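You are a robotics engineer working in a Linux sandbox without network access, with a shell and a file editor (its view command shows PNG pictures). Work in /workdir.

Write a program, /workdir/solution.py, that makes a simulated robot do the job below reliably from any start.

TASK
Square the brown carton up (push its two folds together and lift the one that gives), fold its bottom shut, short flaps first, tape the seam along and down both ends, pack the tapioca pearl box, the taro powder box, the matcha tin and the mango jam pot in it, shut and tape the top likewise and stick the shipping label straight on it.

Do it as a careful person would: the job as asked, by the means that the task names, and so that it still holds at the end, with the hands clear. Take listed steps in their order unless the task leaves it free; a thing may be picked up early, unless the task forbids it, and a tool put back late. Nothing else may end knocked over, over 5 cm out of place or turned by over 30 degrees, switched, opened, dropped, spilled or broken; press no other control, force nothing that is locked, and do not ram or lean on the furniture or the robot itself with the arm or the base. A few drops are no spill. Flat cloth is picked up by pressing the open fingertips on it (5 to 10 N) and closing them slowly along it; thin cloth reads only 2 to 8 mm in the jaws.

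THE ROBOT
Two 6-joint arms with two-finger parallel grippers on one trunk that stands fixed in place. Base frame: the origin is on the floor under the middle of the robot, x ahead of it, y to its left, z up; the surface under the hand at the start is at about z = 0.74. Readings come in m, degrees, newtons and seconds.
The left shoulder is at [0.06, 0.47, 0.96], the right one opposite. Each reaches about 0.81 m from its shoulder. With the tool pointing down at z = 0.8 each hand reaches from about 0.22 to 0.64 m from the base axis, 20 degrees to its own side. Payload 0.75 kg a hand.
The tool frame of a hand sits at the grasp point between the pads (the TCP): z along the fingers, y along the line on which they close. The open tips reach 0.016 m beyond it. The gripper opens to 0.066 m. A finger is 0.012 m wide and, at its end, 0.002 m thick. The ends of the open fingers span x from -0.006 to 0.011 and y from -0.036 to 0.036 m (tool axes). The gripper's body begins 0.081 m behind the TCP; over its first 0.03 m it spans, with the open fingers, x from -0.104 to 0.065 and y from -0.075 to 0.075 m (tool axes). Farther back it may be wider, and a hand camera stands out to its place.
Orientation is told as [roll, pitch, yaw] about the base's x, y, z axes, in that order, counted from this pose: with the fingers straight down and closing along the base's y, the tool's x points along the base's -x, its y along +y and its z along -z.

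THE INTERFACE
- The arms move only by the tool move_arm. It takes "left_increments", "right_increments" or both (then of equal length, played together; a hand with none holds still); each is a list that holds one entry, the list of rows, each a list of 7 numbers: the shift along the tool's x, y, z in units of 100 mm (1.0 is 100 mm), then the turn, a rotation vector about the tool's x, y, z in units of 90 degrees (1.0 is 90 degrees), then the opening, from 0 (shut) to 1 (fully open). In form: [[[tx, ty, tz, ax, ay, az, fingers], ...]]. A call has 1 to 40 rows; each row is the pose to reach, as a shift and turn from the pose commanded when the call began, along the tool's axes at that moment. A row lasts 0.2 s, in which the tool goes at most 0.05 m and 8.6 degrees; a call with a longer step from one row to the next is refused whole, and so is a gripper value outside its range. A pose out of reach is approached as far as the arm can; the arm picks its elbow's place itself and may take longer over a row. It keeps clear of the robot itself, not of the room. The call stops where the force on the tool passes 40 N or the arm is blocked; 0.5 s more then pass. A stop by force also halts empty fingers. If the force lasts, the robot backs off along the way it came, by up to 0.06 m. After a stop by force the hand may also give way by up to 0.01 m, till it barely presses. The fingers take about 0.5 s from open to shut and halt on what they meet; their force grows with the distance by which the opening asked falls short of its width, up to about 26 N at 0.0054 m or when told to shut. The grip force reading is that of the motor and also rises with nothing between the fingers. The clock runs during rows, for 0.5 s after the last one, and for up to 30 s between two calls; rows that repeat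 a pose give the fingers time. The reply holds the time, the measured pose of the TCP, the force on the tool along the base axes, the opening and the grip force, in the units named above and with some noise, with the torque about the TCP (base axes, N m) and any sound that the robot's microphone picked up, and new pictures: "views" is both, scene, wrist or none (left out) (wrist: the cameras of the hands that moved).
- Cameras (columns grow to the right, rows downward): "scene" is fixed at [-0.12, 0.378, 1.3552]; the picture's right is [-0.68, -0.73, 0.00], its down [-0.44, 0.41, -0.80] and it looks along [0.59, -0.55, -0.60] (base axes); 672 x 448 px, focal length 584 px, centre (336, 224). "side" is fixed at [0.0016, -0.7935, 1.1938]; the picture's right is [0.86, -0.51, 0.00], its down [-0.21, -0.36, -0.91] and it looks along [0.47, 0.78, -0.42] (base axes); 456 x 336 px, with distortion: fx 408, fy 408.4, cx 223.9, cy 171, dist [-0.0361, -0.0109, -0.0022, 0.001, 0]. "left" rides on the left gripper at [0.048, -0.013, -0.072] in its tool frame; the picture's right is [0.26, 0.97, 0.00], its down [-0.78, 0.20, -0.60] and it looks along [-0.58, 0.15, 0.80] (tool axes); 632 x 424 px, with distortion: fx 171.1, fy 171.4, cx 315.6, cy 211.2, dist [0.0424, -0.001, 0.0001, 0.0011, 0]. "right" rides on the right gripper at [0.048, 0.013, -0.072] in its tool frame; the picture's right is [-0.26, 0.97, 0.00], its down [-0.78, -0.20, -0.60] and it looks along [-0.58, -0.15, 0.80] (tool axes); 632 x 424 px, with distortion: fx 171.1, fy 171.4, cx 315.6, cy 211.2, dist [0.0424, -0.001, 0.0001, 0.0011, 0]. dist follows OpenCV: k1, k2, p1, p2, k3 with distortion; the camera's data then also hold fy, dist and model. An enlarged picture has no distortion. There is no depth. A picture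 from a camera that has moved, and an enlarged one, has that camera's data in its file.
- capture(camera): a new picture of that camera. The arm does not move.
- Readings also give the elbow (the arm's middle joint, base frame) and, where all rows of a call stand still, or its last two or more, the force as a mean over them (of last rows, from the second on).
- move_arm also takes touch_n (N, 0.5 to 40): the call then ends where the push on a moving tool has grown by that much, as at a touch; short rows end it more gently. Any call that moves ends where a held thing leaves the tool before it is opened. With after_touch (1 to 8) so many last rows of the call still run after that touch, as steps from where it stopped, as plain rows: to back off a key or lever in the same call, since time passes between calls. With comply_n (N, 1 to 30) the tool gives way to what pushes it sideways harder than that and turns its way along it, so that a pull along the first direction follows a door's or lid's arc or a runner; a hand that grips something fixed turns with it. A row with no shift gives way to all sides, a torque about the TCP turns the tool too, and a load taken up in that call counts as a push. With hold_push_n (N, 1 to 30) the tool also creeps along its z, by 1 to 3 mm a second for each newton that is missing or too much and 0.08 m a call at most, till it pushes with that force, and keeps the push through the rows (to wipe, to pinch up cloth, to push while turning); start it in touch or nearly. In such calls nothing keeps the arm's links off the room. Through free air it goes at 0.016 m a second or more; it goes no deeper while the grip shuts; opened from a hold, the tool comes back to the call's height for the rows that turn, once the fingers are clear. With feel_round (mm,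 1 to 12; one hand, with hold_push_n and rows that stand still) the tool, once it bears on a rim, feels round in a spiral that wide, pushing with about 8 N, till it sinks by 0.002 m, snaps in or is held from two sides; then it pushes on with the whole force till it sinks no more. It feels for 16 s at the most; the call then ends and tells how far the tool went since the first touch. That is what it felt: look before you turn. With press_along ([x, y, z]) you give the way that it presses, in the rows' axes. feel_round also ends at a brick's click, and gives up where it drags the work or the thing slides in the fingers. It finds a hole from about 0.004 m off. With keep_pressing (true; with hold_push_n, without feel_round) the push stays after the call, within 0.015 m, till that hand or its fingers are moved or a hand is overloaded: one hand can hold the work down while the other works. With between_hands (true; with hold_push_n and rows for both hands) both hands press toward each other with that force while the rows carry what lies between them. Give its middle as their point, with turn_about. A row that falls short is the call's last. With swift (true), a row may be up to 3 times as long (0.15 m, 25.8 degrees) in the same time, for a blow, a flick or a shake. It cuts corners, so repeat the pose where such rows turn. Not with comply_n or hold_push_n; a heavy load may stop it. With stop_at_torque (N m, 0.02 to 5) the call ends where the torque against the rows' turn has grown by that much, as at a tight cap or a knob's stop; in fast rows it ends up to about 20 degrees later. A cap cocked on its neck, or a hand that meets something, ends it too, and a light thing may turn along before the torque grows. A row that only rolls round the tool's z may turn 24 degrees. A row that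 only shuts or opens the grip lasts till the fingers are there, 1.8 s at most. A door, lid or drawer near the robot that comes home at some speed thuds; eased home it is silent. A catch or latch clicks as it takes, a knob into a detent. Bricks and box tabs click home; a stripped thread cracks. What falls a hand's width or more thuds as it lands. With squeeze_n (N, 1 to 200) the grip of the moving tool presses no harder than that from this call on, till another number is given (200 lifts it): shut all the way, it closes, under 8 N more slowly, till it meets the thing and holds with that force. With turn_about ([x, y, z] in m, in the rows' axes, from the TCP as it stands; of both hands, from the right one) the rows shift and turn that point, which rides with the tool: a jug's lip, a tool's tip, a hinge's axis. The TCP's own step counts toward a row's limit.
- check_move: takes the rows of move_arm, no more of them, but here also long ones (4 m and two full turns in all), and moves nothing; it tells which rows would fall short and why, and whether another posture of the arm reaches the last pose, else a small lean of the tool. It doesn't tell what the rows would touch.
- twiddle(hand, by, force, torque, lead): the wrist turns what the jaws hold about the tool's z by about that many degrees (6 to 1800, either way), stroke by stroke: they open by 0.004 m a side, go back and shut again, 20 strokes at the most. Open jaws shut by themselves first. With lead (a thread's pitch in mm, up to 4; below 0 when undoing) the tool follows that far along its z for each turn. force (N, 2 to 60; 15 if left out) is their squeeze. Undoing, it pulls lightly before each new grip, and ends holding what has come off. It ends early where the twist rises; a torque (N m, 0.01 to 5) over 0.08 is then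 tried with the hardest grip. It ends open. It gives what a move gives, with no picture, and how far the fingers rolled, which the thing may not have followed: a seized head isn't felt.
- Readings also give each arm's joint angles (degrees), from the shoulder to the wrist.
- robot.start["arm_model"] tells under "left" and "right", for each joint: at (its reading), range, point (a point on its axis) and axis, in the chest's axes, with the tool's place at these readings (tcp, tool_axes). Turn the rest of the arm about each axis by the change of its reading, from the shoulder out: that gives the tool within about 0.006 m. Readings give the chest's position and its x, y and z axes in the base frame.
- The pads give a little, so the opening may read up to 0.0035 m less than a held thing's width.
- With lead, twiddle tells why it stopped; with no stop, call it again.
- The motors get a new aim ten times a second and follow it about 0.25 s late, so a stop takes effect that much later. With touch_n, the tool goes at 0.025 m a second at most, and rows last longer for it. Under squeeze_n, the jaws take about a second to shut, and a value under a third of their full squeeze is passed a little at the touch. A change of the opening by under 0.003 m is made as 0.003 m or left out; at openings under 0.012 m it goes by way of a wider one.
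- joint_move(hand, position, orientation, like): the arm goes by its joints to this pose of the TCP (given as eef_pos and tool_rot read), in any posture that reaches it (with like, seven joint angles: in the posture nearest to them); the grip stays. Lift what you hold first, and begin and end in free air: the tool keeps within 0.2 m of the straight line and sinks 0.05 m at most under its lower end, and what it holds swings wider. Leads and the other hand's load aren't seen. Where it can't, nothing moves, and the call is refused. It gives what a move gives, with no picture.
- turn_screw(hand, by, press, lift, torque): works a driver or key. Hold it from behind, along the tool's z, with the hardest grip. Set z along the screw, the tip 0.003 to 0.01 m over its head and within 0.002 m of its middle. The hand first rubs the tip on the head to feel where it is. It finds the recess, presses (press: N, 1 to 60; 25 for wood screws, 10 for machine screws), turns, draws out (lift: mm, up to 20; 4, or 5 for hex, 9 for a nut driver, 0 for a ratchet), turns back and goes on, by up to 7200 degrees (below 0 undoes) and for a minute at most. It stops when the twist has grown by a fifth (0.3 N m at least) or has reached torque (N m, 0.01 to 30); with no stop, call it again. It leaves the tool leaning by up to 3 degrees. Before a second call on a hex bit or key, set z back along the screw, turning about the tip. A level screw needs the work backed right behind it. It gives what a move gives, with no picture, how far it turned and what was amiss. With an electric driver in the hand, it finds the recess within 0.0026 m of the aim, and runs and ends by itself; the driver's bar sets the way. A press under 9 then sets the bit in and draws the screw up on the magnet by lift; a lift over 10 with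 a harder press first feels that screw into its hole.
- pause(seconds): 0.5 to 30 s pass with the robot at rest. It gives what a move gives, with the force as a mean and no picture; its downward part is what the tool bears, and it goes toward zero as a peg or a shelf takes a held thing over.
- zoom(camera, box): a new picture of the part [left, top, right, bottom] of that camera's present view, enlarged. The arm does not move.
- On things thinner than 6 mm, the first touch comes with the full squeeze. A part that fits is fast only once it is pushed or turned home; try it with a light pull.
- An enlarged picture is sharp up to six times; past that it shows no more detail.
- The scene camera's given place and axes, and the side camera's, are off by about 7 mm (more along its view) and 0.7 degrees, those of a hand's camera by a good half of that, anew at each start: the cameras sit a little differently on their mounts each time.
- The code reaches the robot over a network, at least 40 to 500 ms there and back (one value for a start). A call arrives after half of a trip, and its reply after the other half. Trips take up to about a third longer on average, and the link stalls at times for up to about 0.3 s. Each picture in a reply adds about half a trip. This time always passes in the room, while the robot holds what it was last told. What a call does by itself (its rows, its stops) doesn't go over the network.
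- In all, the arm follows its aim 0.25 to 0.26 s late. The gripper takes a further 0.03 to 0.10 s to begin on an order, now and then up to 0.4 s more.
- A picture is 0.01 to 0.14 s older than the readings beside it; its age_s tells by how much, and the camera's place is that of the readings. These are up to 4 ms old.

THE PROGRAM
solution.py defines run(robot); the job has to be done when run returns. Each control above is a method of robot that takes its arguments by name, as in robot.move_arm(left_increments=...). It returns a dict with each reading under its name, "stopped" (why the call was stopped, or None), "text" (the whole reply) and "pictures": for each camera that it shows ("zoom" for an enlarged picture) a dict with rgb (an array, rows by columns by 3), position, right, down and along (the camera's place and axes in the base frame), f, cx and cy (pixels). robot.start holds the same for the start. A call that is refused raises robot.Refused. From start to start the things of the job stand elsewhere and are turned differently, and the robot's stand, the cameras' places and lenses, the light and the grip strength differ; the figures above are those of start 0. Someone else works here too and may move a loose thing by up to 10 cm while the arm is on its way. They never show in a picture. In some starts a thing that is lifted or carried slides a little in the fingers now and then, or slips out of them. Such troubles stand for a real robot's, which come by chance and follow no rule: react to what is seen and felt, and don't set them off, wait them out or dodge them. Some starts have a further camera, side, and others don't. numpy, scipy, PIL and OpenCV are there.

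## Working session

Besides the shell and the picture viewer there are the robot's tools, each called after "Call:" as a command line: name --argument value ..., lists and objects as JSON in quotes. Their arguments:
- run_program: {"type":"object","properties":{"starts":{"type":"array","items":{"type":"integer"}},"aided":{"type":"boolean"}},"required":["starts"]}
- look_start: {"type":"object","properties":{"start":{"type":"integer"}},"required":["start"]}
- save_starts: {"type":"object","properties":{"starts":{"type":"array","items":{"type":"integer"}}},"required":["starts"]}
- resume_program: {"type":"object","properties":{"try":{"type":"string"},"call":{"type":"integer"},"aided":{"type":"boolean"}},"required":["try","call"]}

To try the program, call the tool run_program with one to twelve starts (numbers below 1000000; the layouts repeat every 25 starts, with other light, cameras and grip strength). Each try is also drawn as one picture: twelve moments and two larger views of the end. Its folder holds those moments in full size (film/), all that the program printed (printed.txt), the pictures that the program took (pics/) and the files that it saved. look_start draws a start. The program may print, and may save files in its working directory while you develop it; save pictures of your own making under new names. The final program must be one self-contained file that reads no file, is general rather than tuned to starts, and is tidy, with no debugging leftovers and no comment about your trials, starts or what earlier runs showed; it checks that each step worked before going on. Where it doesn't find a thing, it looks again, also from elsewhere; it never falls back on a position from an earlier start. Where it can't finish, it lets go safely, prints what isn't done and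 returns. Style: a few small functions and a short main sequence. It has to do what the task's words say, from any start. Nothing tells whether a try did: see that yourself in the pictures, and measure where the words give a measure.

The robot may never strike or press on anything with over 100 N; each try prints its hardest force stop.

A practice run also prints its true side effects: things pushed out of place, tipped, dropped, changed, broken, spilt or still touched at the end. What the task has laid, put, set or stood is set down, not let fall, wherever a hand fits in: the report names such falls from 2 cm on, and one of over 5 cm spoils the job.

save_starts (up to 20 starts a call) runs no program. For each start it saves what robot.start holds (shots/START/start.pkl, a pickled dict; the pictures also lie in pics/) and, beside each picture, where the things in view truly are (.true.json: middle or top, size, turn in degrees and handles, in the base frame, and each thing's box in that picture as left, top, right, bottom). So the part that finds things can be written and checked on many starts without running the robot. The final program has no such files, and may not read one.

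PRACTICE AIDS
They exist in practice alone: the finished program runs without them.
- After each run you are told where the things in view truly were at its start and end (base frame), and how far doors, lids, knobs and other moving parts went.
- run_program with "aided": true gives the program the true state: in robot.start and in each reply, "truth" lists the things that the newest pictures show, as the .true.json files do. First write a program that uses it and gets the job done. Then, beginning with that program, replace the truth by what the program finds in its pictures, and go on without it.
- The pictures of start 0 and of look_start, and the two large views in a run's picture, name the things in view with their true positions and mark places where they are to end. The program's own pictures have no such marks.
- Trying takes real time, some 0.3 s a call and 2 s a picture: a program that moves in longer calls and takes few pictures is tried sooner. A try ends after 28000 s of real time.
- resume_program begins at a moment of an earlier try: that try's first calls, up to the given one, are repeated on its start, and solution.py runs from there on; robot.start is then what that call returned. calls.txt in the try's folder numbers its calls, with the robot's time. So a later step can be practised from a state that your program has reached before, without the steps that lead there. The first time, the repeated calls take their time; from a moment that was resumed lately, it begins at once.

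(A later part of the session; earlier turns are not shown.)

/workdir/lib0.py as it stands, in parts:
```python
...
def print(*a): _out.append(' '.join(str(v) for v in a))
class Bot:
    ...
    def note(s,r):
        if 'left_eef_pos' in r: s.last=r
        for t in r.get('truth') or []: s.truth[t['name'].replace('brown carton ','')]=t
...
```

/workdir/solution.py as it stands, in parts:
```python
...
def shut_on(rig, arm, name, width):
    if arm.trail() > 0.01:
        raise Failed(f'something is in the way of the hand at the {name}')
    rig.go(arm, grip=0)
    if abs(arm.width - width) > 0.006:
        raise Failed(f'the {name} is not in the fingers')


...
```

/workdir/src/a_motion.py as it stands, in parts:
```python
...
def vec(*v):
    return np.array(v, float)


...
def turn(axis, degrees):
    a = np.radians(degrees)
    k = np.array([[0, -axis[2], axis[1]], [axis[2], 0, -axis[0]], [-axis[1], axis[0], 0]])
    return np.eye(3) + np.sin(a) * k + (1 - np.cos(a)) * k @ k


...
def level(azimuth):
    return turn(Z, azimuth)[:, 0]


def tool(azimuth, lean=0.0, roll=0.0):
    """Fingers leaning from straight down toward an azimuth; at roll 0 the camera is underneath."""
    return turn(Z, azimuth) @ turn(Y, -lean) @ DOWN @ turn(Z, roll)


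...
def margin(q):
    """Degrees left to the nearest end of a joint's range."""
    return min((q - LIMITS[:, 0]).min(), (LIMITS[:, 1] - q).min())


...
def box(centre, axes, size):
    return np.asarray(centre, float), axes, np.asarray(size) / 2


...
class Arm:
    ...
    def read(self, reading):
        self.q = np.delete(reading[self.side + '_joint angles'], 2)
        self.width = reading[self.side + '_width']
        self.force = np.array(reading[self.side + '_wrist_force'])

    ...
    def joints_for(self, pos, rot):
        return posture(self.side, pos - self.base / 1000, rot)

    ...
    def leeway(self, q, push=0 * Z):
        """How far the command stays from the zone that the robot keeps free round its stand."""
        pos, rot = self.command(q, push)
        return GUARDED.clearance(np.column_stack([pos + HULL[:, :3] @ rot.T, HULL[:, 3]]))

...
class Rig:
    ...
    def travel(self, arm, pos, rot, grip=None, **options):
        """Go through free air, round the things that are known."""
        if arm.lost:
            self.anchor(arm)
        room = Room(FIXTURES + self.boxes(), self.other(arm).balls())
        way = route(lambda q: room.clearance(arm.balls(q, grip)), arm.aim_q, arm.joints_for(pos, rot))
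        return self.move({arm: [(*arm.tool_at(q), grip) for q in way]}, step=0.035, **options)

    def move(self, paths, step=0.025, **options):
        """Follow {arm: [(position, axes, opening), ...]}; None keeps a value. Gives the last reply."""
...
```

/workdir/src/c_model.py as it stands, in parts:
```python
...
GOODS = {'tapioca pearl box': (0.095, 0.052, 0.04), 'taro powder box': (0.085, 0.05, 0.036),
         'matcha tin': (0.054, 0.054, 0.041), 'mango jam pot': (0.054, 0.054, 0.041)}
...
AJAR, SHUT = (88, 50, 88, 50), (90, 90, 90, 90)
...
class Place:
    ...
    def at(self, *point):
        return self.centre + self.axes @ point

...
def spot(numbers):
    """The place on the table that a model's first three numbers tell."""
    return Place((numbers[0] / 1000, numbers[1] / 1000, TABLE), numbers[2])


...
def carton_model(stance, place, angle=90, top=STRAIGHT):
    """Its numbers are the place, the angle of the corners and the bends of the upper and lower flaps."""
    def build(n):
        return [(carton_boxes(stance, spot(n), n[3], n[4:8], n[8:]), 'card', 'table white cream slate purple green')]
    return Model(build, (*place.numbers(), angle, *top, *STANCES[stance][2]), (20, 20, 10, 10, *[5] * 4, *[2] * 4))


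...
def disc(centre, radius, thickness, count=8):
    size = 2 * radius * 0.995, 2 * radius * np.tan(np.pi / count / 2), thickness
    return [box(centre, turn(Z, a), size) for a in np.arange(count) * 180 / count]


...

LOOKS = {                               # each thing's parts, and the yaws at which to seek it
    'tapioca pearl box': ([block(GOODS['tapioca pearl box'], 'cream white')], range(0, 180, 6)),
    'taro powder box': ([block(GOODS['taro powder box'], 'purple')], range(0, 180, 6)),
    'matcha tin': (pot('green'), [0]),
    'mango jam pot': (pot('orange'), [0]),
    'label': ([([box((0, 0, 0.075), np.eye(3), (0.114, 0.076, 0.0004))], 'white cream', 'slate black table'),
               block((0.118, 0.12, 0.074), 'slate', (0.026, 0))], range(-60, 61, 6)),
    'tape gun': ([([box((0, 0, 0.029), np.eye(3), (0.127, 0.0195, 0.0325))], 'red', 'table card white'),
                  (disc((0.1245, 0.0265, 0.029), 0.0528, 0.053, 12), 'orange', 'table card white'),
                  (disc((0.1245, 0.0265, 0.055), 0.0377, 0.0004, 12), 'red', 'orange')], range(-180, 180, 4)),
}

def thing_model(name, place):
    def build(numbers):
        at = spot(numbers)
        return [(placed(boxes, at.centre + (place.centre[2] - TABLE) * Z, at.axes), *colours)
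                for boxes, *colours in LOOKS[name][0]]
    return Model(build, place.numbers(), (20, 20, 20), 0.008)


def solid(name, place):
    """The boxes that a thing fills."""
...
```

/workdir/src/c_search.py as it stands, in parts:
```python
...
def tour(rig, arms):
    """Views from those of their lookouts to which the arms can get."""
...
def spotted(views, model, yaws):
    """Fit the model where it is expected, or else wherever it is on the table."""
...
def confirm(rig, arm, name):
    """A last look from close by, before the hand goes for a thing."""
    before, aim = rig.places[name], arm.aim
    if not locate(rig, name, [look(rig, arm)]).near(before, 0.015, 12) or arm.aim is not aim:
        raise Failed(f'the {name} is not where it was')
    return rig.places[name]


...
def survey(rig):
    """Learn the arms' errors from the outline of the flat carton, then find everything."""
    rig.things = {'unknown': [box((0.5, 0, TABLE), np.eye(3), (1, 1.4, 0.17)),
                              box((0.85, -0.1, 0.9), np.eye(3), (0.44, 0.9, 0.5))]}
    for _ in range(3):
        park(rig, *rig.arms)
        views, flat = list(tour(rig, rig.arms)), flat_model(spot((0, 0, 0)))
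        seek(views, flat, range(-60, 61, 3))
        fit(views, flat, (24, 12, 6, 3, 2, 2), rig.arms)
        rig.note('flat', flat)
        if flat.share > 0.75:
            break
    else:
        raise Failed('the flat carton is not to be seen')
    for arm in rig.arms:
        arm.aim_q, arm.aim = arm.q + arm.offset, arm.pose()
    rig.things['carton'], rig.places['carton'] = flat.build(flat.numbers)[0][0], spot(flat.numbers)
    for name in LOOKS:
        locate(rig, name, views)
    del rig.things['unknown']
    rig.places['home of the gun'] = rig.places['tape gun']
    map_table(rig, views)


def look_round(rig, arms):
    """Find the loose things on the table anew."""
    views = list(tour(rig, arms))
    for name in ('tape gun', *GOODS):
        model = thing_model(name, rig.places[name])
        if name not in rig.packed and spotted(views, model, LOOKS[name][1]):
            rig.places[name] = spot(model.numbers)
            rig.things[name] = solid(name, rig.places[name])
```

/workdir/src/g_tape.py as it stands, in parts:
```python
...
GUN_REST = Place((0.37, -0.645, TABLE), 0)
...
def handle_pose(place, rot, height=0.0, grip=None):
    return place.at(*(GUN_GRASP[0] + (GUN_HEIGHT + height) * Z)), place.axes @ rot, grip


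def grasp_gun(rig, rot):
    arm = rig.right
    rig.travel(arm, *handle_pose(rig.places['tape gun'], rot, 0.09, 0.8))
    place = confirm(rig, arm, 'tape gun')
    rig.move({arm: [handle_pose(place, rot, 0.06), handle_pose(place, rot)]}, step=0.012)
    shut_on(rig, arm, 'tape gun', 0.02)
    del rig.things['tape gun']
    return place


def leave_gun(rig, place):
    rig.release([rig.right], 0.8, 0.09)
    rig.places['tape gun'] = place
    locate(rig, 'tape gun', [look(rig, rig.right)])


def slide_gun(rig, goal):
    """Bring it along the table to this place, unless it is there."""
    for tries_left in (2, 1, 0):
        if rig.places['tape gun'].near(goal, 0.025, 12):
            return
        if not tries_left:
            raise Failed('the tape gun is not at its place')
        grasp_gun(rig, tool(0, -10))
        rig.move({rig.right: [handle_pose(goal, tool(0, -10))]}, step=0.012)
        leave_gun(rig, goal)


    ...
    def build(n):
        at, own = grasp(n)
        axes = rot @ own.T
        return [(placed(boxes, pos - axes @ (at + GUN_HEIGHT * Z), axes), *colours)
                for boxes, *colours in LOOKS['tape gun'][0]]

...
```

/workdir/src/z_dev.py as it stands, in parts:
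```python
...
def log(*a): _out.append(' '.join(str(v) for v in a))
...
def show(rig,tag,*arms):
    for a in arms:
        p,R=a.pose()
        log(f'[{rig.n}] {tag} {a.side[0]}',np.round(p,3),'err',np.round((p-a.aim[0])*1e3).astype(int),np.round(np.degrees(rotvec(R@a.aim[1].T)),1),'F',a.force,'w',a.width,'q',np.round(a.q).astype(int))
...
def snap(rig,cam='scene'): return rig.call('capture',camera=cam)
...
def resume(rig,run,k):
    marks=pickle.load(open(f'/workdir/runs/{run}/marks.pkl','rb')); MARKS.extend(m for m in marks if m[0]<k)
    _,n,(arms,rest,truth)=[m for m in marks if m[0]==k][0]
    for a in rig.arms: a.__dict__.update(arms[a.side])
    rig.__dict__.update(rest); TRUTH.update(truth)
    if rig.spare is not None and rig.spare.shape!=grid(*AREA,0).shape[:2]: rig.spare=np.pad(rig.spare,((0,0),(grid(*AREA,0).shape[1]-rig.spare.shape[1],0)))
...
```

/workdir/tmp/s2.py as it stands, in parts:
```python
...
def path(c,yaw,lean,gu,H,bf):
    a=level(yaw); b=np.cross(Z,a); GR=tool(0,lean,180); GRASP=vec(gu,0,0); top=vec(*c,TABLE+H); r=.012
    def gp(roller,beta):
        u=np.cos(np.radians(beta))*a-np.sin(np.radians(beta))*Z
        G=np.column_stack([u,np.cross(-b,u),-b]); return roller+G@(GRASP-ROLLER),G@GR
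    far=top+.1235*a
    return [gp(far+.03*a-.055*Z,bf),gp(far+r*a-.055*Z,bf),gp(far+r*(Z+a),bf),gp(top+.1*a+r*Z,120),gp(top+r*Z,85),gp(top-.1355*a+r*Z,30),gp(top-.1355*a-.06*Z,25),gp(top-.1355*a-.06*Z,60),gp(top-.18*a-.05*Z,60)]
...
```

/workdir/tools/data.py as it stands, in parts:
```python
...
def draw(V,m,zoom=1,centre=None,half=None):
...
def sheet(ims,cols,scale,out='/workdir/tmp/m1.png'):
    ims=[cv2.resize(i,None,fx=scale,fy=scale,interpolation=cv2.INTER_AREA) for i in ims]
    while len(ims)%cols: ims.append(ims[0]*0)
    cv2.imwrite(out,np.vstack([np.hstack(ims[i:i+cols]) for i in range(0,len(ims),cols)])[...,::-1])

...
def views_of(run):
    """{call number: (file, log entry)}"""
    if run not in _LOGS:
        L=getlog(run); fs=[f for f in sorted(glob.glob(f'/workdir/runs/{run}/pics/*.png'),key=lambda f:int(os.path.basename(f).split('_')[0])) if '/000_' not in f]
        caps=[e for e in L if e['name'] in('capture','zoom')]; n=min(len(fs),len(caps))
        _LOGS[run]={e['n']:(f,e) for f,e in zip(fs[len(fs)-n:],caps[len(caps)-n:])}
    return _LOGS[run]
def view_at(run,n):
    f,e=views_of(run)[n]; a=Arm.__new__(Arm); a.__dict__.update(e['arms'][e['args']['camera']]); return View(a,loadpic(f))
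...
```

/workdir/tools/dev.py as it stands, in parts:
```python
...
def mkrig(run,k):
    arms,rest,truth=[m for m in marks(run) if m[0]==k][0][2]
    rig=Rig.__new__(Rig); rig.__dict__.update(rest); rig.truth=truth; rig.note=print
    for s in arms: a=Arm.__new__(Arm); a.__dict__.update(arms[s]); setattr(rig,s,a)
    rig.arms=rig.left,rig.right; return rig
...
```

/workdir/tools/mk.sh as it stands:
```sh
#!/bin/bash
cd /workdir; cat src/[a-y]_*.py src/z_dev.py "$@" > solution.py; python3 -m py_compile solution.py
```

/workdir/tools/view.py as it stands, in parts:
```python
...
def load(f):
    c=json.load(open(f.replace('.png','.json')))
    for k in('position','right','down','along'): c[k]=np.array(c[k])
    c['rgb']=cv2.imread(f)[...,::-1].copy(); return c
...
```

```bash
cd /workdir && cat src/i_main.py src/f_goods.py src/z_dev.py exp/all.py
```

```text
# ---------------------------------------------------------------- the job

TRIES = 4


def back_off(rig, arms):
    """Put back what is in a hand, open the fingers and lift the hands clear."""
    for arm in arms:
        arm.push = 0 * Z
    for arm in arms[::-1]:
        with suppress(Failed, rig.robot.Refused):
            if arm.source and arm.width > 0.015:
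                put(rig, arm, *arm.source, way=[0.1 * Z])
        arm.unload()
        pos, rot = arm.pose()
        clear = pos + 0.06 * unit(Z - rot[:, 2])
        for goal in (pos, clear, vec(*clear[:2], max(clear[2], 0.97))):
            with suppress(Failed, rig.robot.Refused):
                rig.go(arm, goal, grip=min(1, arm.width / OPEN + 0.2) if goal is pos else None, step=0.015)


def attempt(rig, step, *arguments, arms=None):
    """If the step fails, these arms (or both) back off and look round, and it is tried again."""
    for tries in range(TRIES):
        try:
            if tries and rig.spare is not None:
                look_round(rig, arms or rig.arms)
            return step(rig, *arguments)
        except Exception as trouble:
            rig.note('RETRY', repr(trouble))
            back_off(rig, arms or rig.arms)
            if tries == TRIES - 1:
                raise
            print(f'Trying again: {trouble}.')


def make_room(rig):
    """Move the tape gun and the goods out of the way, and choose where to open the carton."""
    slide_gun(rig, GUN_REST)
    flat, goal = rig.places['carton'], opening_place(rig)
    swept = [box(place.at(0, -0.085, 0), place.axes, (0.285, 0.42, 0.2))
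             for place in (flat.toward(goal, t) for t in (0.4, 0.7, 1))]
    clear_way(rig, swept + [box(goal.at(0, 0.1, 0), goal.axes, (0.285, 0.09, 0.2)),
                            box((0.45, -0.25, TABLE), np.eye(3), (0.6, 0.51, 0.2))])
    rig.places['opening'] = goal
    rig.note('goal', goal.numbers())


def open_carton(rig):
    flat = drag_flat(rig, rig.places['opening'])
    push_folds(rig, flat)


def stand_sleeve(rig):
    model = carton_model('lying', rig.places['carton'], 55)
    lying = find_carton(rig, model, rig.arms)
    angle = model.numbers[3] + 10
    corner = WORK.at(*(0.06 * X - slant(angle))) + ROOMY
    stand_up(rig, lying, upper_edge(angle), HEIGHT + 2 * FLAP, Place(corner, WORK.yaw - 90))
    rig.places['carton'] = Place(WORK.centre + ROOMY, WORK.yaw)


def square_up(rig):
    angle = 62
    for _ in range(3):
        model = carton_model('on its flaps', rig.places['carton'], angle)
        place = find_carton(rig, model, rig.arms)
        if abs(model.numbers[3] - 90) < 5:
            return
        overbend(rig, rim_of(place, 'on its flaps'), model.numbers[3])
        rig.places['carton'], angle = WORK, 90
    raise Failed('the carton does not stay square')


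def centre(rig, stance, top, goal=WORK):
    """Bring the open carton to its place. Gives its rim."""
    for _ in range(3):
        place = find_carton(rig, carton_model(stance, rig.places['carton'], top=top), rig.arms)
        if place.near(goal, 0.012, 3):
            break
        slide(rig, rim_of(place, stance), rim_of(goal, stance))
        rig.places['carton'] = goal
    return rim_of(place, stance)


def fold_short(rig, stance):
    fold_short_flaps(rig, centre(rig, stance, STRAIGHT), 128 if stance == 'upright' else 138)


def seal(rig, stance):
    """Fold the long flaps and tape them; the right hand ends with the gun."""
    fresh = 'long' not in rig.bent
    if fresh:
        rim = centre(rig, stance, SHORT_FOLDED)
        hold_short_flaps(rig, rim)
        rig.bent.add('long')
    else:
        rim = rim_of(find_carton(rig, carton_model(stance, rig.places['carton'], top=AJAR), rig.arms), stance)
    fold_long_flaps(rig, rim, fresh)
    place = find_carton(rig, carton_model(stance, rig.places['carton'], top=SHUT), [rig.right])
    top, astride = rim_of(place, stance).shifted(0, 0, CARD), rig.left.aim
    attempt(rig, take_gun, top, arms=[rig.right])
    if rig.left.lost:                   # a stop slackens both arms
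        rig.anchor(rig.left)
        rig.go(rig.left, *astride, step=0.005)
        bear_down(rig, rig.left, 18)
    lay_tape(rig, top)
    lift_off(rig, rig.left, 0.06)


def return_gun(rig):
    put_gun_down(rig, rig.places['home of the gun'])


def lay_on_end(rig):
    place = find_carton(rig, carton_model('on its flaps', rig.places['carton'], top=SHUT), rig.arms)
    rig.places['carton'] = tip_over(rig, rim_of(place, 'on its flaps').shifted(0, 0, CARD))


def stand_carton(rig):
    lying = find_carton(rig, carton_model('on its end', rig.places['carton']), rig.arms)
    stand_up(rig, lying, vec(-0.129, 0, 0.2452), 0.1825, PACK.shifted(0.1217, 0, 0))
    rig.places['carton'], rig.bent = PACK, set()


def label_place(rig):
    """On the left long flap, beside the seam."""
    place = find_carton(rig, carton_model('upright', rig.places['carton'], top=SHUT), rig.arms)
    return rim_of(place, 'upright').shifted(0, 0.041, CARD)


def stick_label(rig):
    goal = label_place(rig)
    label = locate(rig, 'label', [look(rig, rig.left)]).shifted(0, 0, LABEL_HEIGHT)
    azimuth = max(range(-20, 21, 4), key=lambda azimuth: min(
        margin(rig.left.joints_for(*pose[:2])) - abs(azimuth) / 4
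        for pose in label_poses(label, PEEL, azimuth, 72) + label_poses(goal, LAY, azimuth, 66)))
    rig.note('azimuth', azimuth)
    take_label(rig, label_poses(label, PEEL, azimuth, 72))
    if agrees(rig, label_model(label), 0.5, [rig.left]):
        raise Failed('the label is still on the feeder')
    lay_label(rig, goal, label_poses(goal, LAY, azimuth, 66))
    goal = label_place(rig)
    model = label_model(goal)
    if not agrees(rig, model, 0.5) or not spot(model.numbers).near(spot(goal.numbers()), 0.03, 6):
        raise Failed('the label is not straight on the carton')


STEPS = [('find the things', survey),
         ('make room on the table', make_room),
         ('open the flat carton', open_carton),
         ('stand it bottom up', stand_sleeve),
         ('square it', square_up),
         ('fold the short bottom flaps', fold_short, 'on its flaps'),
         ('shut and tape the bottom', seal, 'on its flaps'),
         ('lay the tape gun aside', put_gun_down),
         ('tip the carton over', lay_on_end),
         ('stand it upright', stand_carton),
         ('bring it into place', centre, 'upright', STRAIGHT, PACK),
         *((f'pack the {name}', pack, name) for name in GOODS),
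         ('fold the short top flaps', fold_short, 'upright'),
         ('shut and tape the top', seal, 'upright'),
         ('put the tape gun back', return_gun),
         ('stick the label on', stick_label)]


def run(robot):
    rig = Rig(robot)
    for done, (_, step, *arguments) in enumerate(STEPS):
        try:
            attempt(rig, step, *arguments)
        except Exception as trouble:
            print(f'Gave up: {trouble}. Not done: ' + '; '.join(text for text, *_ in STEPS[done:]) + '.')
            return
    print('The carton is packed, taped and labelled.')


# ---------------------------------------------------------------- the goods

BITE = 0.007                            # from the top of a thing down to the grasp point
PACKING = 15, 180                       # the lean and roll with which a hand fits into the carton
STYLES = list(product((0, 15, 30, 38, 45, 52), (0, 180), (0, 13, -13, 21, -21)))     # lean, roll and sideways swing
SLOTS = (1, 1), (1, -1), (-1, 1), (-1, -1)      # far or near, left or right
ASIDE = range(260, 501, 40), range(100, 381, 40), range(-90, 90, 30)        # x, y and yaw of spots out of the way
HANDY = range(280, 461, 20), range(-60, 61, 15), range(0, 61, 15)           # and of spots that both hands reach


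def hold(name, place, spin, lean, roll, swing=0):
    """The pose of a hand that holds one of the goods across its width."""
    swung = place.axes @ turn(level(spin), swing)
    return place.at(0, 0, GOODS[name][2] - BITE) + 0.011 * swung[:, 2] * (X + Y), swung @ tool(spin, lean, roll)


def bulk(name, place):
    """One of the goods as balls."""
    length, width, height = GOODS[name]
    return np.array([(*place.at(end * (length - width) / 2, 0, height / 2), 0.033) for end in (-1, 1)])


def free_spots(rig, name, xs, ys, yaws, merit=1.0):
    """(merit, place) for the places at which the thing has room."""
    room, places = Room(rig.boxes(name)), [spot(n) for n in product(xs, ys, [0] if name in POTS else yaws)]
    gaps = [min(room.clearance(bulk(name, place)), spare(rig, bulk(name, place)) - 0.025) for place in places]
    return [(min(merit, gap / 0.025), place) for gap, place in zip(gaps, places) if gap > 0]


def best_grip(rig, arm, name, place, style):
    """(ease, grip) for the best of the grips of this style."""
    def ease(grip):
        pos, rot = hold(name, place, *grip)
        return rig.ease(arm, [(pos + up * Z, rot) for up in (0, 0.025, 0.048, 0.07)], name), grip

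    return max(ease((spin, *style)) for spin in range(0, 360, 15 if name in POTS else 180))


def plan_carry(rig, name, spots):
    """The best arm, grip, spot and grip at that spot, for bringing a thing to one of the spots."""
    takes = [(*best_grip(rig, arm, name, rig.places[name], style), arm) for arm in rig.arms for style in STYLES]
    takes = [(take * (1 - abs(grip[3]) / 30), grip, arm) for take, grip, arm in takes if take > 0]
    best, plan = 0, None
    for take, grip, arm in sorted(takes, key=lambda take: 0.002 * take[1][1] - take[0]):
        for merit, place in sorted(spots, key=lambda spot: -spot[0]):
            if take * merit > 1.1 * best:
                leave, last_grip = best_grip(rig, arm, name, place, grip[1:3])
                if take * min(merit, leave) > best:
                    best, plan = take * min(merit, leave), (arm, grip, place, last_grip)
    if not plan:
        raise Failed(f'the {name} is out of reach')
    return plan


def shut_on(rig, arm, name, width):
    if arm.trail() > 0.01:
        raise Failed(f'something is in the way of the hand at the {name}')
    rig.go(arm, grip=0)
    if abs(arm.width - width) > 0.006:
        raise Failed(f'the {name} is not in the fingers')


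def pick(rig, arm, name, grip):
    park(rig, rig.other(arm))
    pos, rot = hold(name, rig.places[name], *grip)
    rig.travel(arm, pos + 0.07 * Z, rot, 1)
    place = confirm(rig, arm, name)
    pos, rot = hold(name, place, *grip)
    rig.go(arm, pos + 0.05 * Z, rot)
    rig.go(arm, pos, step=0.012)
    shut_on(rig, arm, name, GOODS[name][1])
    del rig.things[name]
    arm.load = [(*rot.T @ (ball[:3] - pos), ball[3]) for ball in bulk(name, place)]
    arm.weight, arm.source = (1.3, np.zeros(3)), (pos, rot)
    rig.go(arm, pos + 0.07 * Z)


def put(rig, arm, pos, rot, way=(0.07 * Z,)):
    """Come down by way of these offsets, let go and go back."""
    rig.travel(arm, pos + way[0], rot)
    rig.move({arm: [(pos + offset, rot, None) for offset in (*way[1:], 0.015 * Z)]}, step=0.012)
    arm.unload()
    rig.go(arm, pos, step=0.005)
    rig.go(arm, grip=1)
    rig.move({arm: [(pos + offset, rot, None) for offset in way[::-1]]}, step=0.02)


def shift(rig, name, spots):
    arm, grip, place, last_grip = plan_carry(rig, name, spots)
    pick(rig, arm, name, grip)
    put(rig, arm, *hold(name, place, *last_grip))
    rig.places[name] = place
    locate(rig, name, [look(rig, arm)])


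def clear_way(rig, zone):
    """Move the goods that are in the zone aside, if need be from hand to hand by way of the table."""
    for _ in range(10):
        blocking = [name for name in GOODS if Room(zone).clearance(bulk(name, rig.places[name])) < 0]
        if not blocking:
            return
        name = max(blocking, key=lambda name: rig.places[name].centre[1])
        shift(rig, name, free_spots(rig, name, *ASIDE) + free_spots(rig, name, *HANDY, 0.2))
    raise Failed('there is no room for the carton')


def fetch(rig, name):
    """Take one of the goods with the right hand's packing grip; if need be, bring it within reach of that."""
    def packing(place):
        return best_grip(rig, rig.right, name, place, PACKING)

    if packing(rig.places[name])[0] < 0.4:
        shift(rig, name, [(min(merit, packing(place)[0]), place) for merit, place in free_spots(rig, name, *HANDY)])
    ease, grip = packing(rig.places[name])
    if ease < 0:
        raise Failed(f'the {name} is out of reach')
    pick(rig, rig.right, name, grip)


def slot_place(carton, end, side):
    return carton.shifted(0.055 * end, 0.036 * side, 2 * CARD)


def slot_poses(name, carton, end, side):
    """The hand is nearly as wide as the carton: it swings its fingers aside and threads in end by end.
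    Gives its last pose and the offsets on the way there."""
    _, width, height = GOODS[name]
    swing = turn(X, 15 * side)
    pos = vec(end * 0.055, side * 0.012, 2 * CARD) + swing @ vec(0, side * width / 2, height - BITE)
    way = [carton.axes @ vec(0, side * out, up) for out, up in
           ((0.002, 0.21), (0.002, 0.08), (-0.009, 0.068), (-0.009, 0.04), (0, 0.03))]
    return carton.at(*pos), carton.axes @ swing @ tool(90 - 90 * end, *PACKING), way


def within(carton, place):
    return (np.abs(carton.axes.T @ (place.centre - carton.centre))[:2] < (LENGTH / 2, WIDTH / 2)).all()


def seen_inside(rig, name, carton, end, side):
    """Look into the carton, from both its ends if need be."""
    model, views = thing_model(name, slot_place(carton, end, side)), []
    for over in (end, -end):
        pos, rot, way = slot_poses(name, carton, over, side)
        rig.travel(rig.right, pos + way[0], rot, 1)
        views.append(look(rig, rig.right))
        if spotted(views, model, LOOKS[name][1]):
            rig.places[name] = spot(model.numbers)
            rig.note('inside', model)
            return within(carton, rig.places[name])
    return False


def pack(rig, name):
    """Set one of the goods in the first free quarter of the carton, unless it has slipped in already."""
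    carton = find_carton(rig, carton_model('upright', rig.places['carton']), rig.arms)
    taken = Room(FIXTURES[1:] + [b for other in rig.packed for b in solid(other, rig.places[other])])
    slot = max(SLOTS, key=lambda slot: min(-0.003, taken.clearance(bulk(name, slot_place(carton, *slot)))))
    if name in rig.things and not within(carton, rig.places[name]):
        fetch(rig, name)
        put(rig, rig.right, *slot_poses(name, carton, *slot))
    rig.things.pop(name, None)
    if not seen_inside(rig, name, carton, *slot):
        raise Failed(f'the {name} is not in the carton')
    rig.packed.append(name)


# ---- DEV
import pickle, traceback, os, time, copy
np.set_printoptions(precision=3, suppress=True, linewidth=200)
LOG=[]; _out=[]; TRUTH={}; MARKS=[]; FINDS=[]
def log(*a): _out.append(' '.join(str(v) for v in a))
LOW={}; _adv=Arm.advance
def _advance(self,pos,rot):
    r=_adv(self,pos,rot); m=np.minimum(self.aim_q-LIMITS[:,0],LIMITS[:,1]-self.aim_q); lw=self.leeway(self.aim_q,self.push); o=LOW.get(self.side,(999,0,9))
    LOW[self.side]=(*((m.min(),m.argmin()) if m.min()<o[0] else o[:2]),min(lw,o[2])); return r
Arm.advance=_advance
_call=Rig.call
def _note(r):
    for t in r.get('truth') or []: TRUTH[t['name'].replace('brown carton ','')]=t
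def _devcall(self,name,**k):
    self.n+=1
    try: r=_call(self,name,**k)
    except self.robot.Refused as e: log(f'[{self.n}] REFUSED',name,str(e)[:150]); raise
    _note(r)
    low=dict(LOW); LOW.clear()
    LOG.append(dict(low=low,site=[(f.name,f.lineno) for f in traceback.extract_stack()[-9:-1]],n=self.n,name=name,args=k,reply={a:b for a,b in r.items() if a!='pictures'},arms={a.side:dict(a.__dict__) for a in self.arms}))
    if r.get('stopped'): log(f'[{self.n}] STOP',r['stopped'][:110],'<',' '.join(f.name for f in traceback.extract_stack()[-6:-1]))
    for l in r['text'].split('\n'):
        if ':' not in l or any(w in l for w in('sound','heard','short','held','left the')):
            if name not in('zoom','capture') and l!=r.get('stopped') and set(l[7:].split(', '))!={'rip'}: log(f'[{self.n}] TEXT',l[:160])
    return r
Rig.call=_devcall
Rig.note=lambda s,*a:log(f'[{s.n}]',*(f'{v.numbers.round(1)} share {v.share:.2f}' if isinstance(v,Model) else v for v in a))
def show(rig,tag,*arms):
    for a in arms:
        p,R=a.pose()
        log(f'[{rig.n}] {tag} {a.side[0]}',np.round(p,3),'err',np.round((p-a.aim[0])*1e3).astype(int),np.round(np.degrees(rotvec(R@a.aim[1].T)),1),'F',a.force,'w',a.width,'q',np.round(a.q).astype(int))
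def flaps():
    return ' '.join(''.join(w[0] for w in k.split())+f"={t['now']:.0f}" for k,t in sorted(TRUTH.items()) if 'now' in t and min(abs(t['now']),abs(t['now']-90))>2.5 and k not in('left wall','back wall'))
def angles(tag=""): log('   ',tag,flaps(),'| C',TRUTH['brown carton']['centre'],TRUTH['brown carton']['yaw'],TRUTH['brown carton']['tilt'])
def snap(rig,cam='scene'): return rig.call('capture',camera=cam)
def truth_of(name):
    T=TRUTH
    if name=='carton':
        f=vec(*T['brown carton']['centre'])
        if f[2]<.75: return vec(*f[:2]*1e3,T['brown carton']['yaw']+90)
        c=(f+vec(*T['back wall']['centre']))/2; return vec(*c[:2]*1e3,T['brown carton']['yaw'])
    if name=='tape gun': t=T['red tape gun']; return vec(*(vec(*t['handles'][0])+.0054*level(t['yaw']))[:2]*1e3,t['yaw'])
    if name=='label': t=T['shipping label']; return vec(*vec(*t['centre'][:2])*1e3,t['yaw']+90)
    t=T[name]; return vec(*vec(*t['centre'][:2])*1e3,t['yaw'] if 'box' in name else 0)
_find=find
def find(rig,name,model,yaws,views,arms):
    n0=model.numbers.copy(); t0=time.process_time(); k0=rig.n
    try: return _find(rig,name,model,yaws,views,arms)
    finally:
        try: e=model.numbers[:3]-truth_of(name); e[2]=wrap(e[2],180); e=e.round(1)
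        except Exception: e=''
        log(f'[{rig.n}] {name[:6]}',*model.numbers[:4].round().astype(int),'sh %.2f'%model.share,'e',*(np.round(e).astype(int) if len(e) else ''),flaps() if name=='carton' else '','TOUR' if rig.n>k0 else '')
def mark(rig,k):
    MARKS.append((k,rig.n,copy.deepcopy(({a.side:a.__dict__ for a in rig.arms},{key:v for key,v in rig.__dict__.items() if key not in('robot','left','right','arms','move')},TRUTH))))
def resume(rig,run,k):
    marks=pickle.load(open(f'/workdir/runs/{run}/marks.pkl','rb')); MARKS.extend(m for m in marks if m[0]<k)
    _,n,(arms,rest,truth)=[m for m in marks if m[0]==k][0]
    for a in rig.arms: a.__dict__.update(arms[a.side])
    rig.__dict__.update(rest); TRUTH.update(truth)
    if rig.spare is not None and rig.spare.shape!=grid(*AREA,0).shape[:2]: rig.spare=np.pad(rig.spare,((0,0),(grid(*AREA,0).shape[1]-rig.spare.shape[1],0)))
def steps(rig,first=0,last=99):
    for k,(_,step,*args) in enumerate(STEPS):
        if first<=k<=last:
            mark(rig,k); log(f'== {k} {step.__name__} at call {rig.n}'); attempt(rig,step,*args)
    mark(rig,last+1); log(f'== end at call {rig.n}')
def run(robot):
    import sys,types
    m=sys.modules['devplace']=types.ModuleType('devplace'); m.Place=Place; Place.__module__='devplace'
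    rig=Rig(robot); rig.n=0; _note(robot.start)
    try: main(rig)
    except Exception as e: log('FAIL',repr(e),' > '.join(f'{f.name}:{f.lineno}' for f in traceback.extract_tb(e.__traceback__)[3:]))
    finally:
        open('out.txt','w').write('\n'.join(_out)+'\n'); pickle.dump(LOG,open('log.pkl','wb')); pickle.dump(MARKS,open('marks.pkl','wb'))
def zoomat(rig,cam,P,half,pic=None):
    pic=pic or snap(rig,cam)['pictures'][cam]
    H,W=pic['rgb'].shape[:2]; u,v=project(pic,P); hv=half*H/W
    l=np.clip(u-half,0,W-2*half); t=np.clip(v-hv,0,H-2*hv)
    rig.call('zoom',camera=cam,box=[int(x) for x in(l,t,l+2*half,t+2*hv)]); return pic
def watch(rig,cam='scene'):
    move=rig.move
    def m(paths,**k):
        r=move(paths,**k); snap(rig,cam)
        log(f'[{rig.n}]',sys._getframe(1).f_code.co_name[:12],truth_of('carton').round(),flaps(),'|',*(f"{a.side[0]}{np.round((a.pose()[0]-a.aim[0])*1e3).astype(int)}" for a in paths)); return r
    rig.move=m
import sys
def inspect(rig):
    c=rig.places['carton']
    rig.travel(rig.left,vec(.3,.3,1.0),tool(60,35,180))
    def aim(arm,eye,target,half):
        best=None
        for az,le,ro in product(range(-180,180,15),range(0,100,10),range(-180,180,30)):
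            rot=tool(az,le,ro); cam=rot@vec(-.58,.15*(1 if arm.side=='left' else -1),.8); pos=eye-rot@vec(.048,0,-.072)
            d=unit(target-eye); ang=np.degrees(np.arccos(cam@d)); loc=rot.T@d
            if ang<30 and loc[0]<-.7:
                q=arm.joints_for(pos,rot); m=min(margin(q),30)-ang/3
                if (best is None or m>best[0]) and Room(FIXTURES+rig.boxes(),rig.other(arm).balls()).clearance(arm.balls(q))>.015: best=m,pos,rot
        if not best or best[0]<-3: return log('no view',eye)
        rig.travel(arm,*best[1:],1); v=look(rig,arm); zoomat(rig,arm.side,target,half,v.cam)
    aim(rig.right,c.at(.25,-.03,.17),c.at(.12,0,.06),100)
    aim(rig.right,c.at(-.22,-.04,.2),c.at(-.12,0,.06),100)
    aim(rig.right,c.at(0,0,.3),c.at(0,0,.1),140)
    park(rig,rig.right)
def main(rig): steps(rig); inspect(rig)
```

```bash
cd /workdir && cat > tools/drops.py <<'E'
# drops.py PATTERN : where things lay after each slip
import sys,glob,os,re
sys.path.insert(0,'/workdir/tools')
from dev import *
for d in sorted(glob.glob('/workdir/runs/'+sys.argv[1])):
    if not os.path.exists(d+'/out.txt') or 'left the tool' not in open(d+'/out.txt').read(): continue
    try: L=pickle.load(open(d+'/log.pkl','rb'))
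    except Exception as e: print(d,e); continue
    T={}
    for i,e in enumerate(L):
        r=e['reply']
        if r.get('stopped') and 'left the tool' in r['stopped']:
            side='left' if 'left hand' in r['stopped'] else 'right'
            before=dict(T); after={}
            for f in L[i:i+45]:
                for t in f['reply'].get('truth') or []:
                    if t['name'] in before and t['name'] not in after and 'carton' not in t['name'] and np.linalg.norm(vec(*t['centre'])-before[t['name']]['centre'])>.004 and f['n']>e['n']+1: after[t['name']]=t
            print(os.path.basename(d),e['n'],[s[0] for s in e.get('site',[])][-3:-1],side,r[side+'_eef_pos'],[(k,t['centre'],t['yaw'],t['tilt']) for k,t in after.items()])
        for t in r.get('truth') or []: T[t['name']]=t
E
python3 tools/drops.py '*' | cut -c1-230; ls runs | wc -l; df -h /workdir | tail -1
```

```text
032_start9 73 [] right [0.5003, -0.1401, 0.9779] []
032_start9 75 [] right [0.4952, -0.1361, 0.9627] []
032_start9 78 [] right [0.4935, -0.1343, 0.9545] []
032_start9 81 [] right [0.4932, -0.135, 0.9524] []
032_start9 85 [] right [0.4909, -0.1339, 0.945] []
032_start9 94 [] right [0.3181, -0.0425, 0.8834] []
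042_start9 79 [] right [0.4601, -0.1489, 0.9644] []
096_start14 358 [] left [0.3125, 0.0371, 0.8828] [('taro powder box', [0.328, 0.057, 0.758], 128.0, 0)]
098_start0 471 [] right [0.4636, -0.0257, 0.8475] []
098_start0 827 [] right [0.4303, -0.5752, 0.817] [('red tape gun', [0.468, -0.556, 0.769], 13.0, 0)]
101_start0 323 [] left [0.3447, 0.1817, 0.8437] [('tapioca pearl box', [0.329, 0.184, 0.76], 167.0, 0)]
102_start12 342 ['put', 'travel'] left [0.3276, 0.218, 0.8593] [('tapioca pearl box', [0.308, 0.23, 0.76], 53.0, 0)]
102_start3 370 ['put', 'travel'] left [0.4097, 0.2433, 0.8419] []
104_start19 254 ['put_gun_down', 'travel'] right [0.4872, -0.4743, 1.0047] [('red tape gun', [0.543, -0.52, 0.769], 79.0, 0)]
104_start19 497 ['put', 'travel'] right [0.3372, 0.0469, 0.9551] [('mango jam pot', [0.344, 0.025, 0.76], -142.0, 0)]
106_start102 563 ['attempt', 'take_gun'] right [0.4135, -0.6454, 0.8955] [('red tape gun', [0.422, -0.676, 0.769], 31.0, 0)]
106_start104 376 ['put', 'travel'] left [0.2952, 0.0471, 0.8816] [('taro powder box', [0.275, 0.053, 0.758], 99.0, 0)]
106_start113 426 ['pick', 'go'] left [0.3158, 0.1098, 0.8377] [('taro powder box', [0.311, 0.117, 0.758], -100.0, 0)]
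106_start113 683 ['take_gun', 'travel'] right [0.4649, -0.6021, 0.9265] [('red tape gun', [0.494, -0.678, 0.769], 41.0, 0)]
107_start102 563 ['attempt', 'take_gun'] right [0.4143, -0.6456, 0.8967] [('red tape gun', [0.415, -0.645, 0.769], -10.0, 0)]
109_start213 338 ['put', 'travel'] right [0.3442, 0.0083, 0.9933] [('tapioca pearl box', [0.367, 0.022, 0.76], 8.0, 0)]
109_start310 260 ['take_gun', 'travel'] right [0.5427, -0.4372, 1.0803] [('red tape gun', [0.565, -0.424, 0.767], 71.0, 176)]
109_start312 604 ['put_gun_down', 'travel'] right [0.4111, -0.6513, 0.8836] [('red tape gun', [0.451, -0.71, 0.769], 45.0, 0)]
109_start320 385 ['put', 'travel'] right [0.3081, 0.0504, 0.9899] [('taro powder box', [0.357, 0.049, 0.758], 23.0, 0)]
195
/dev/vda        252G  6.2G   76G   8% /
```

```bash
cd /workdir && cp -r src old/src_v6 && cat > tmp/flip1.py <<'E'
import sys; sys.path.insert(0,'tools')
from data import *
run='109_start310'
ns=sorted(k for k in views_of(run) if 260<k<360); print(ns)
V={n:view_at(run,n) for n in ns}
def parts(side,h=0.029,hub=True):
    P=[([box((0, 0, h), np.eye(3), (0.127, 0.0195, 0.0325))], 'red', 'table card white'),
                  (disc((0.1245, side*0.0265, 0.029), 0.0528, 0.053, 12), 'orange', 'table card white'),
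                  (disc((0.1245, side*0.0265, 0.055), 0.0377, 0.0004, 12), 'red', 'orange')]
    return (P if hub else P[:2]),range(-180,180,4)
LOOKS['a']=parts(-1); LOOKS['b']=parts(-1,0.022); LOOKS['c']=parts(-1,0.022,False)
for grp in ([n for n in ns if n<290],[292],[n for n in ns if 295<n<322],[324]):
  for name in('tape gun','a','b','c'):
    m=thing_model(name,GUN_REST if len(grp)>1 else spot((520,-501,71))); vs=[V[n] for n in grp]
    ok=spotted(vs,m,LOOKS[name][1]); print(grp,name,ok,m.numbers,round(m.share,2),m.doubt)
    if name=='b' and grp[0]<290: sheet(draw(vs,m),3,.66)
E
python3 tmp/flip1.py
```

```text
[267, 270, 273, 276, 280, 283, 286, 289, 292, 298, 301, 304, 307, 311, 314, 317, 320, 323, 330, 333, 336, 339, 343, 346, 349, 352, 355]
[267, 270, 273, 276, 280, 283, 286, 289] tape gun False [ 370. -645.    0.] 0.38 [0.538 0.428 0.261]
[267, 270, 273, 276, 280, 283, 286, 289] a True [ 525.256 -492.693   69.036] 0.5 [0.301 0.414 0.171]
[267, 270, 273, 276, 280, 283, 286, 289] b True [ 528.604 -494.518   70.662] 0.53 [0.254 0.34  0.144]
[267, 270, 273, 276, 280, 283, 286, 289] c True [ 528.581 -494.609   70.586] 0.62 [0.257 0.353 0.149]
[292] tape gun False [ 520. -501.   71.] 0.08 [16.934  2.909  7.731]
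[292] a False [ 520. -501.   71.] 0.04 [16.961  5.346  7.734]
[292] b False [ 520. -501.   71.] 0.04 [16.961  5.346  7.734]
[292] c False [ 520. -501.   71.] 0.07 [17.128  5.04   7.883]
[298, 301, 304, 307, 311, 314, 317, 320] tape gun False [ 370. -645.    0.] 0.3 [0.494 0.408 0.241]
[298, 301, 304, 307, 311, 314, 317, 320] a False [ 370. -645.    0.] 0.35 [0.304 0.4   0.182]
[298, 301, 304, 307, 311, 314, 317, 320] b True [ 528.367 -494.05    70.591] 0.44 [0.238 0.329 0.146]
[298, 301, 304, 307, 311, 314, 317, 320] c True [ 528.398 -494.166   70.466] 0.51 [0.241 0.345 0.156]Traceback (most recent call last):
  File "/workdir/tmp/flip1.py", line 14, in <module>
    m=thing_model(name,GUN_REST if len(grp)>1 else spot((520,-501,71))); vs=[V[n] for n in grp]
                                                                             ~^^^
KeyError: 324
```

View /workdir/tmp/m1.png

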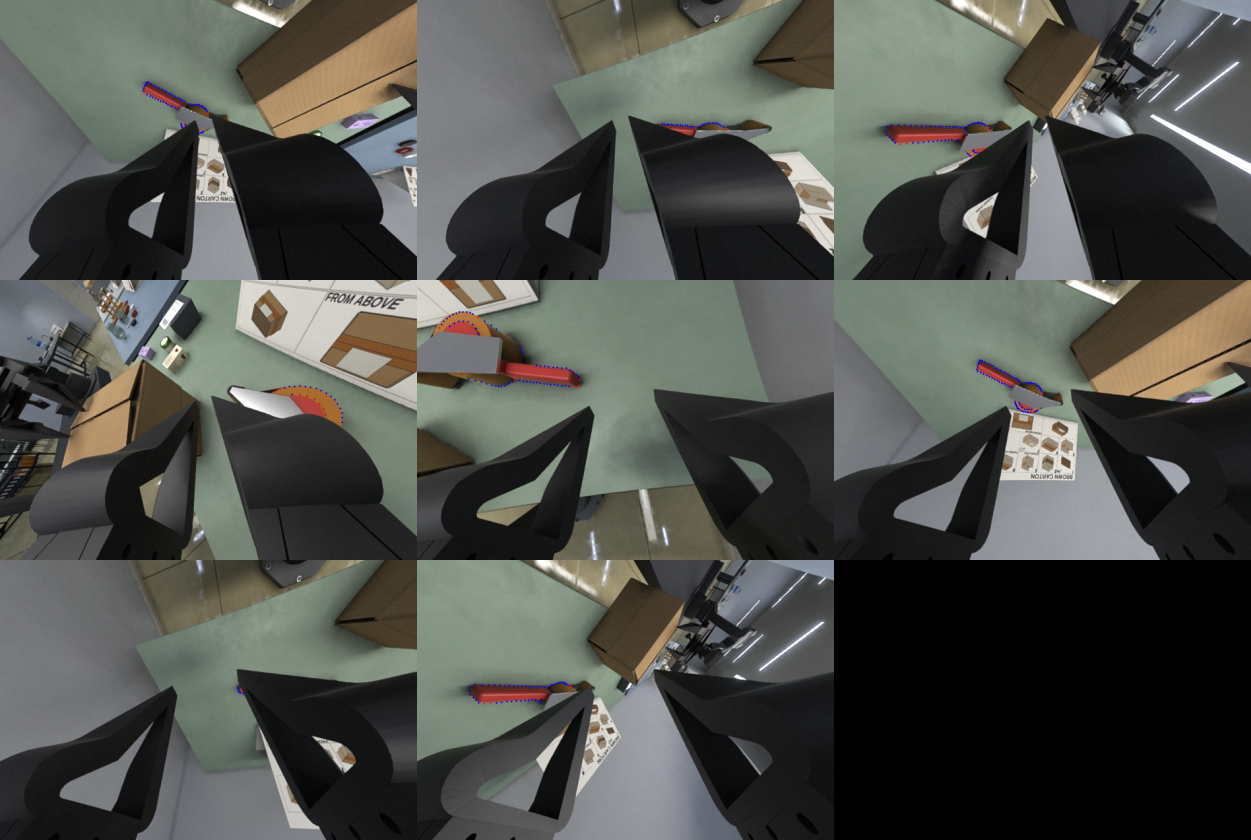

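```bash
cd /workdir && python3 - <<'E'
import sys; sys.path.insert(0,'tools')
from dev import *
rig=mkrig('109_start310',6); a=rig.right
for lean in (55,):
  for roll in (0,90,-90,180):
    for p in range(0,81,10):
        pos=GUN_REST.at(0.24-0.275*np.cos(np.radians(p)),0,0.03+0.275*np.sin(np.radians(p)))
        rot=tool(0,-10+(lean+10)*p/80,roll); q=a.joints_for(pos,rot)
        if roll in(0,180) or p==80: print(roll,p,pos,q.round(),round(margin(q)),round(a.leeway(q),3))
E
```

```text
0 0 [ 0.335 -0.645  0.77 ] [-29.  24. 119.  -7.  45. -24.] 40 0.114
0 10 [ 0.339 -0.645  0.818] [-31.  14. 123.  -1.  45. -30.] 40 0.125
0 20 [ 0.352 -0.645  0.864] [-33.   6. 123.   5.  46. -36.] 41 0.149
0 30 [ 0.372 -0.645  0.907] [-34.   0. 122.  11.  47. -40.] 42 0.181
0 40 [ 0.399 -0.645  0.947] [-34.  -3. 118.  17.  46. -43.] 41 0.215
0 50 [ 0.433 -0.645  0.981] [-33.  -3. 114.  23.  45. -46.] 40 0.249
0 60 [ 0.472 -0.645  1.008] [-31.  -1. 110.  30.  41. -49.] 36 0.283
0 70 [ 0.516 -0.645  1.028] [-29.   2. 106.  38.  35. -54.] 30 0.316
0 80 [ 0.562 -0.645  1.041] [-27.   7. 101.  50.  29. -62.] 24 0.35
90 80 [ 0.562 -0.645  1.041] [-27.   7. 101.  50.  29.  28.] 24 0.339
-90 80 [ 0.562 -0.645  1.041] [ -27.    7.  101.   50.   29. -152.] 23 0.339
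180 0 [ 0.335 -0.645  0.77 ] [-29.  24. 119.  -7.  45. 156.] 19 0.093
180 10 [ 0.339 -0.645  0.818] [-31.  14. 123.  -1.  45. 150.] 25 0.111
180 20 [ 0.352 -0.645  0.864] [-33.   6. 123.   5.  46. 144.] 31 0.136
180 30 [ 0.372 -0.645  0.907] [-34.   0. 122.  11.  47. 140.] 35 0.162
180 40 [ 0.399 -0.645  0.947] [-34.  -3. 118.  17.  46. 137.] 38 0.188
180 50 [ 0.433 -0.645  0.981] [-33.  -3. 114.  23.  45. 134.] 40 0.213
180 60 [ 0.472 -0.645  1.008] [-31.  -1. 110.  30.  41. 131.] 36 0.238
180 70 [ 0.516 -0.645  1.028] [-29.   2. 106.  38.  35. 126.] 30 0.263
180 80 [ 0.562 -0.645  1.041] [-27.   7. 101.  50.  29. 118.] 24 0.292
```

```bash
cd /workdir && python3 - <<'E'
import re
def sub(f,a,b):
    s=open(f).read(); assert s.count(a)==1,(f,a,s.count(a)); open(f,'w').write(s.replace(a,b))
sub('src/c_model.py','''LOOKS = {     ''','''def gun(handle, roll):
    return [([box(handle, np.eye(3), (0.127, 0.0195, 0.0325))], 'red', 'table card white'),
            (disc(roll, 0.0528, 0.053, 12), 'orange', 'table card white')]


LOOKS = {     ''')
sub('src/c_model.py','''    'tape gun': ([([box((0, 0, 0.029), np.eye(3), (0.127, 0.0195, 0.0325))], 'red', 'table card white'),
                  (disc((0.1245, 0.0265, 0.029), 0.0528, 0.053, 12), 'orange', 'table card white'),
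                  (disc((0.1245, 0.0265, 0.055), 0.0377, 0.0004, 12), 'red', 'orange')], range(-180, 180, 4)),
''','''    'tape gun': ([*gun((0, 0, 0.029), (0.1245, 0.0265, 0.029)),
                  (disc((0.1245, 0.0265, 0.055), 0.0377, 0.0004, 12), 'red', 'orange')], range(-180, 180, 4)),
    'upturned gun': (gun((0.075, 0, 0.022), (0.1995, -0.0265, 0.029)), range(-180, 180, 4)),
''')
sub('src/c_search.py','''    for name in LOOKS:
''','''    for name in (*GOODS, 'label', 'tape gun'):
''')
sub('src/c_search.py','''    views = list(tour(rig, arms))
    for name in ('tape gun', *GOODS):
        model = thing_model(name, rig.places[name])
        if name not in rig.packed and spotted(views, model, LOOKS[name][1]):
            rig.places[name] = spot(model.numbers)
            rig.things[name] = solid(name, rig.places[name])
''','''    views, shares = list(tour(rig, arms)), {'tape gun': 0, 'upturned gun': 0}
    for name in (*shares, *GOODS):
        model = thing_model(name, rig.places.get(name, rig.places['tape gun']))
        if name not in rig.packed and spotted(views, model, LOOKS[name][1]):
            rig.places[name], shares[name] = spot(model.numbers), model.share
            rig.things[name] = solid(name, rig.places[name])
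    rig.note('shares', shares)
    rig.things.pop(min('upturned gun', 'tape gun', key=shares.get), None)
''')
sub('src/g_tape.py','''def grasp_gun(rig, rot):
    arm = rig.right
    rig.travel(arm, *handle_pose(rig.places['tape gun'], rot, 0.09, 0.8))
    place = confirm(rig, arm, 'tape gun')
    rig.move({arm: [handle_pose(place, rot, 0.06), handle_pose(place, rot)]}, step=0.012)
    shut_on(rig, arm, 'tape gun', 0.02)
    del rig.things['tape gun']
''','''def grasp_gun(rig, rot, name='tape gun'):
    arm = rig.right
    rig.travel(arm, *handle_pose(rig.places[name], rot, 0.09, 0.8))
    place = confirm(rig, arm, name)
    rig.move({arm: [handle_pose(place, rot, 0.06), handle_pose(place, rot)]}, step=0.012)
    shut_on(rig, arm, name, 0.02)
    del rig.things[name]
''')
sub('src/g_tape.py','''def slide_gun(rig, goal):
    """Bring it along the table to this place, unless it is there."""
''','''def turn_gun_over(rig):
    """Raised by the end of its handle, it swings down in the fingers; the hand rolls over and lays it back."""
    def swing(roll):
        return [(GUN_REST.at(0.24, 0, 0.03) - 0.275 * turn(Y, rise)[:, 0], tool(0, 0.75 * rise - 10, roll), None)
                for rise in range(0, 76, 5)]

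    grasp_gun(rig, tool(0, -10, 180), 'upturned gun')
    rig.move({rig.right: swing(180) + [swing(roll)[-1] for roll in (90, 0)] + swing(0)[::-1]}, step=0.012)
    leave_gun(rig, GUN_REST)


def slide_gun(rig, goal):
    """Bring it along the table to this place, unless it is there."""
    if 'upturned gun' in rig.things:
        turn_gun_over(rig)
''')
sub('src/z_dev.py','''    if name=='label':''','''    if name=='upturned gun': t=T['red tape gun']; return vec(*(vec(*t['handles'][0])-.0696*level(t['yaw']))[:2]*1e3,t['yaw'])
    if name=='label':''')
E
cat > exp/flip.py <<'E'
def gunstate(tag=''):
    t=TRUTH['red tape gun']; log('   gun',tag,t['handles'][0],t['yaw'],t['tilt'],t['foot_top_z'])
def main(rig):
    resume(rig,'109_start310',6)
    L=pickle.load(open('/workdir/runs/109_start310/log.pkl','rb')); e=[e for e in L if e['n']==264][0]
    for a in rig.arms: a.__dict__.update(e['arms'][a.side])
    rig.things.pop('tape gun'); rig.places['carton']=spot((342,-163,-34)); m=carton_model('on its flaps',rig.places['carton'],top=SHUT); rig.things['carton']=m.build(m.numbers)[0][0]
    look_round(rig,[rig.right])
    grasp_gun(rig, tool(0, -10, 180), 'upturned gun')
    def swing(roll):
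        return [(GUN_REST.at(0.24, 0, 0.03) - 0.275 * turn(Y, rise)[:, 0], tool(0, 0.75 * rise - 10, roll), None) for rise in range(0, 76, 5)]
    P=swing(180) + [swing(roll)[-1] for roll in (90, 0)] + swing(0)[::-1]
    k0=0
    for k in (1,9,16,17,18,22,26,30,34):
        rig.move({rig.right:P[k0:k]},step=.012); k0=k; snap(rig); snap(rig,'right'); gunstate(k); show(rig,'',rig.right)
    leave_gun(rig,GUN_REST); snap(rig); gunstate()
E
tools/mk.sh exp/flip.py; sed -n 258,268p runs/109_start310/calls.txt | cut -c1-150
```

```text
258 707.3 s pause
259 707.8 s capture
260 713.6 s move_arm
261 715.2 s move_arm
262 717.1 s move_arm
263 718.4 s move_arm
264 719.6 s joint_move
265 723.7 s move_arm
266 725.2 s pause
267 725.7 s capture
268 729.4 s move_arm
```

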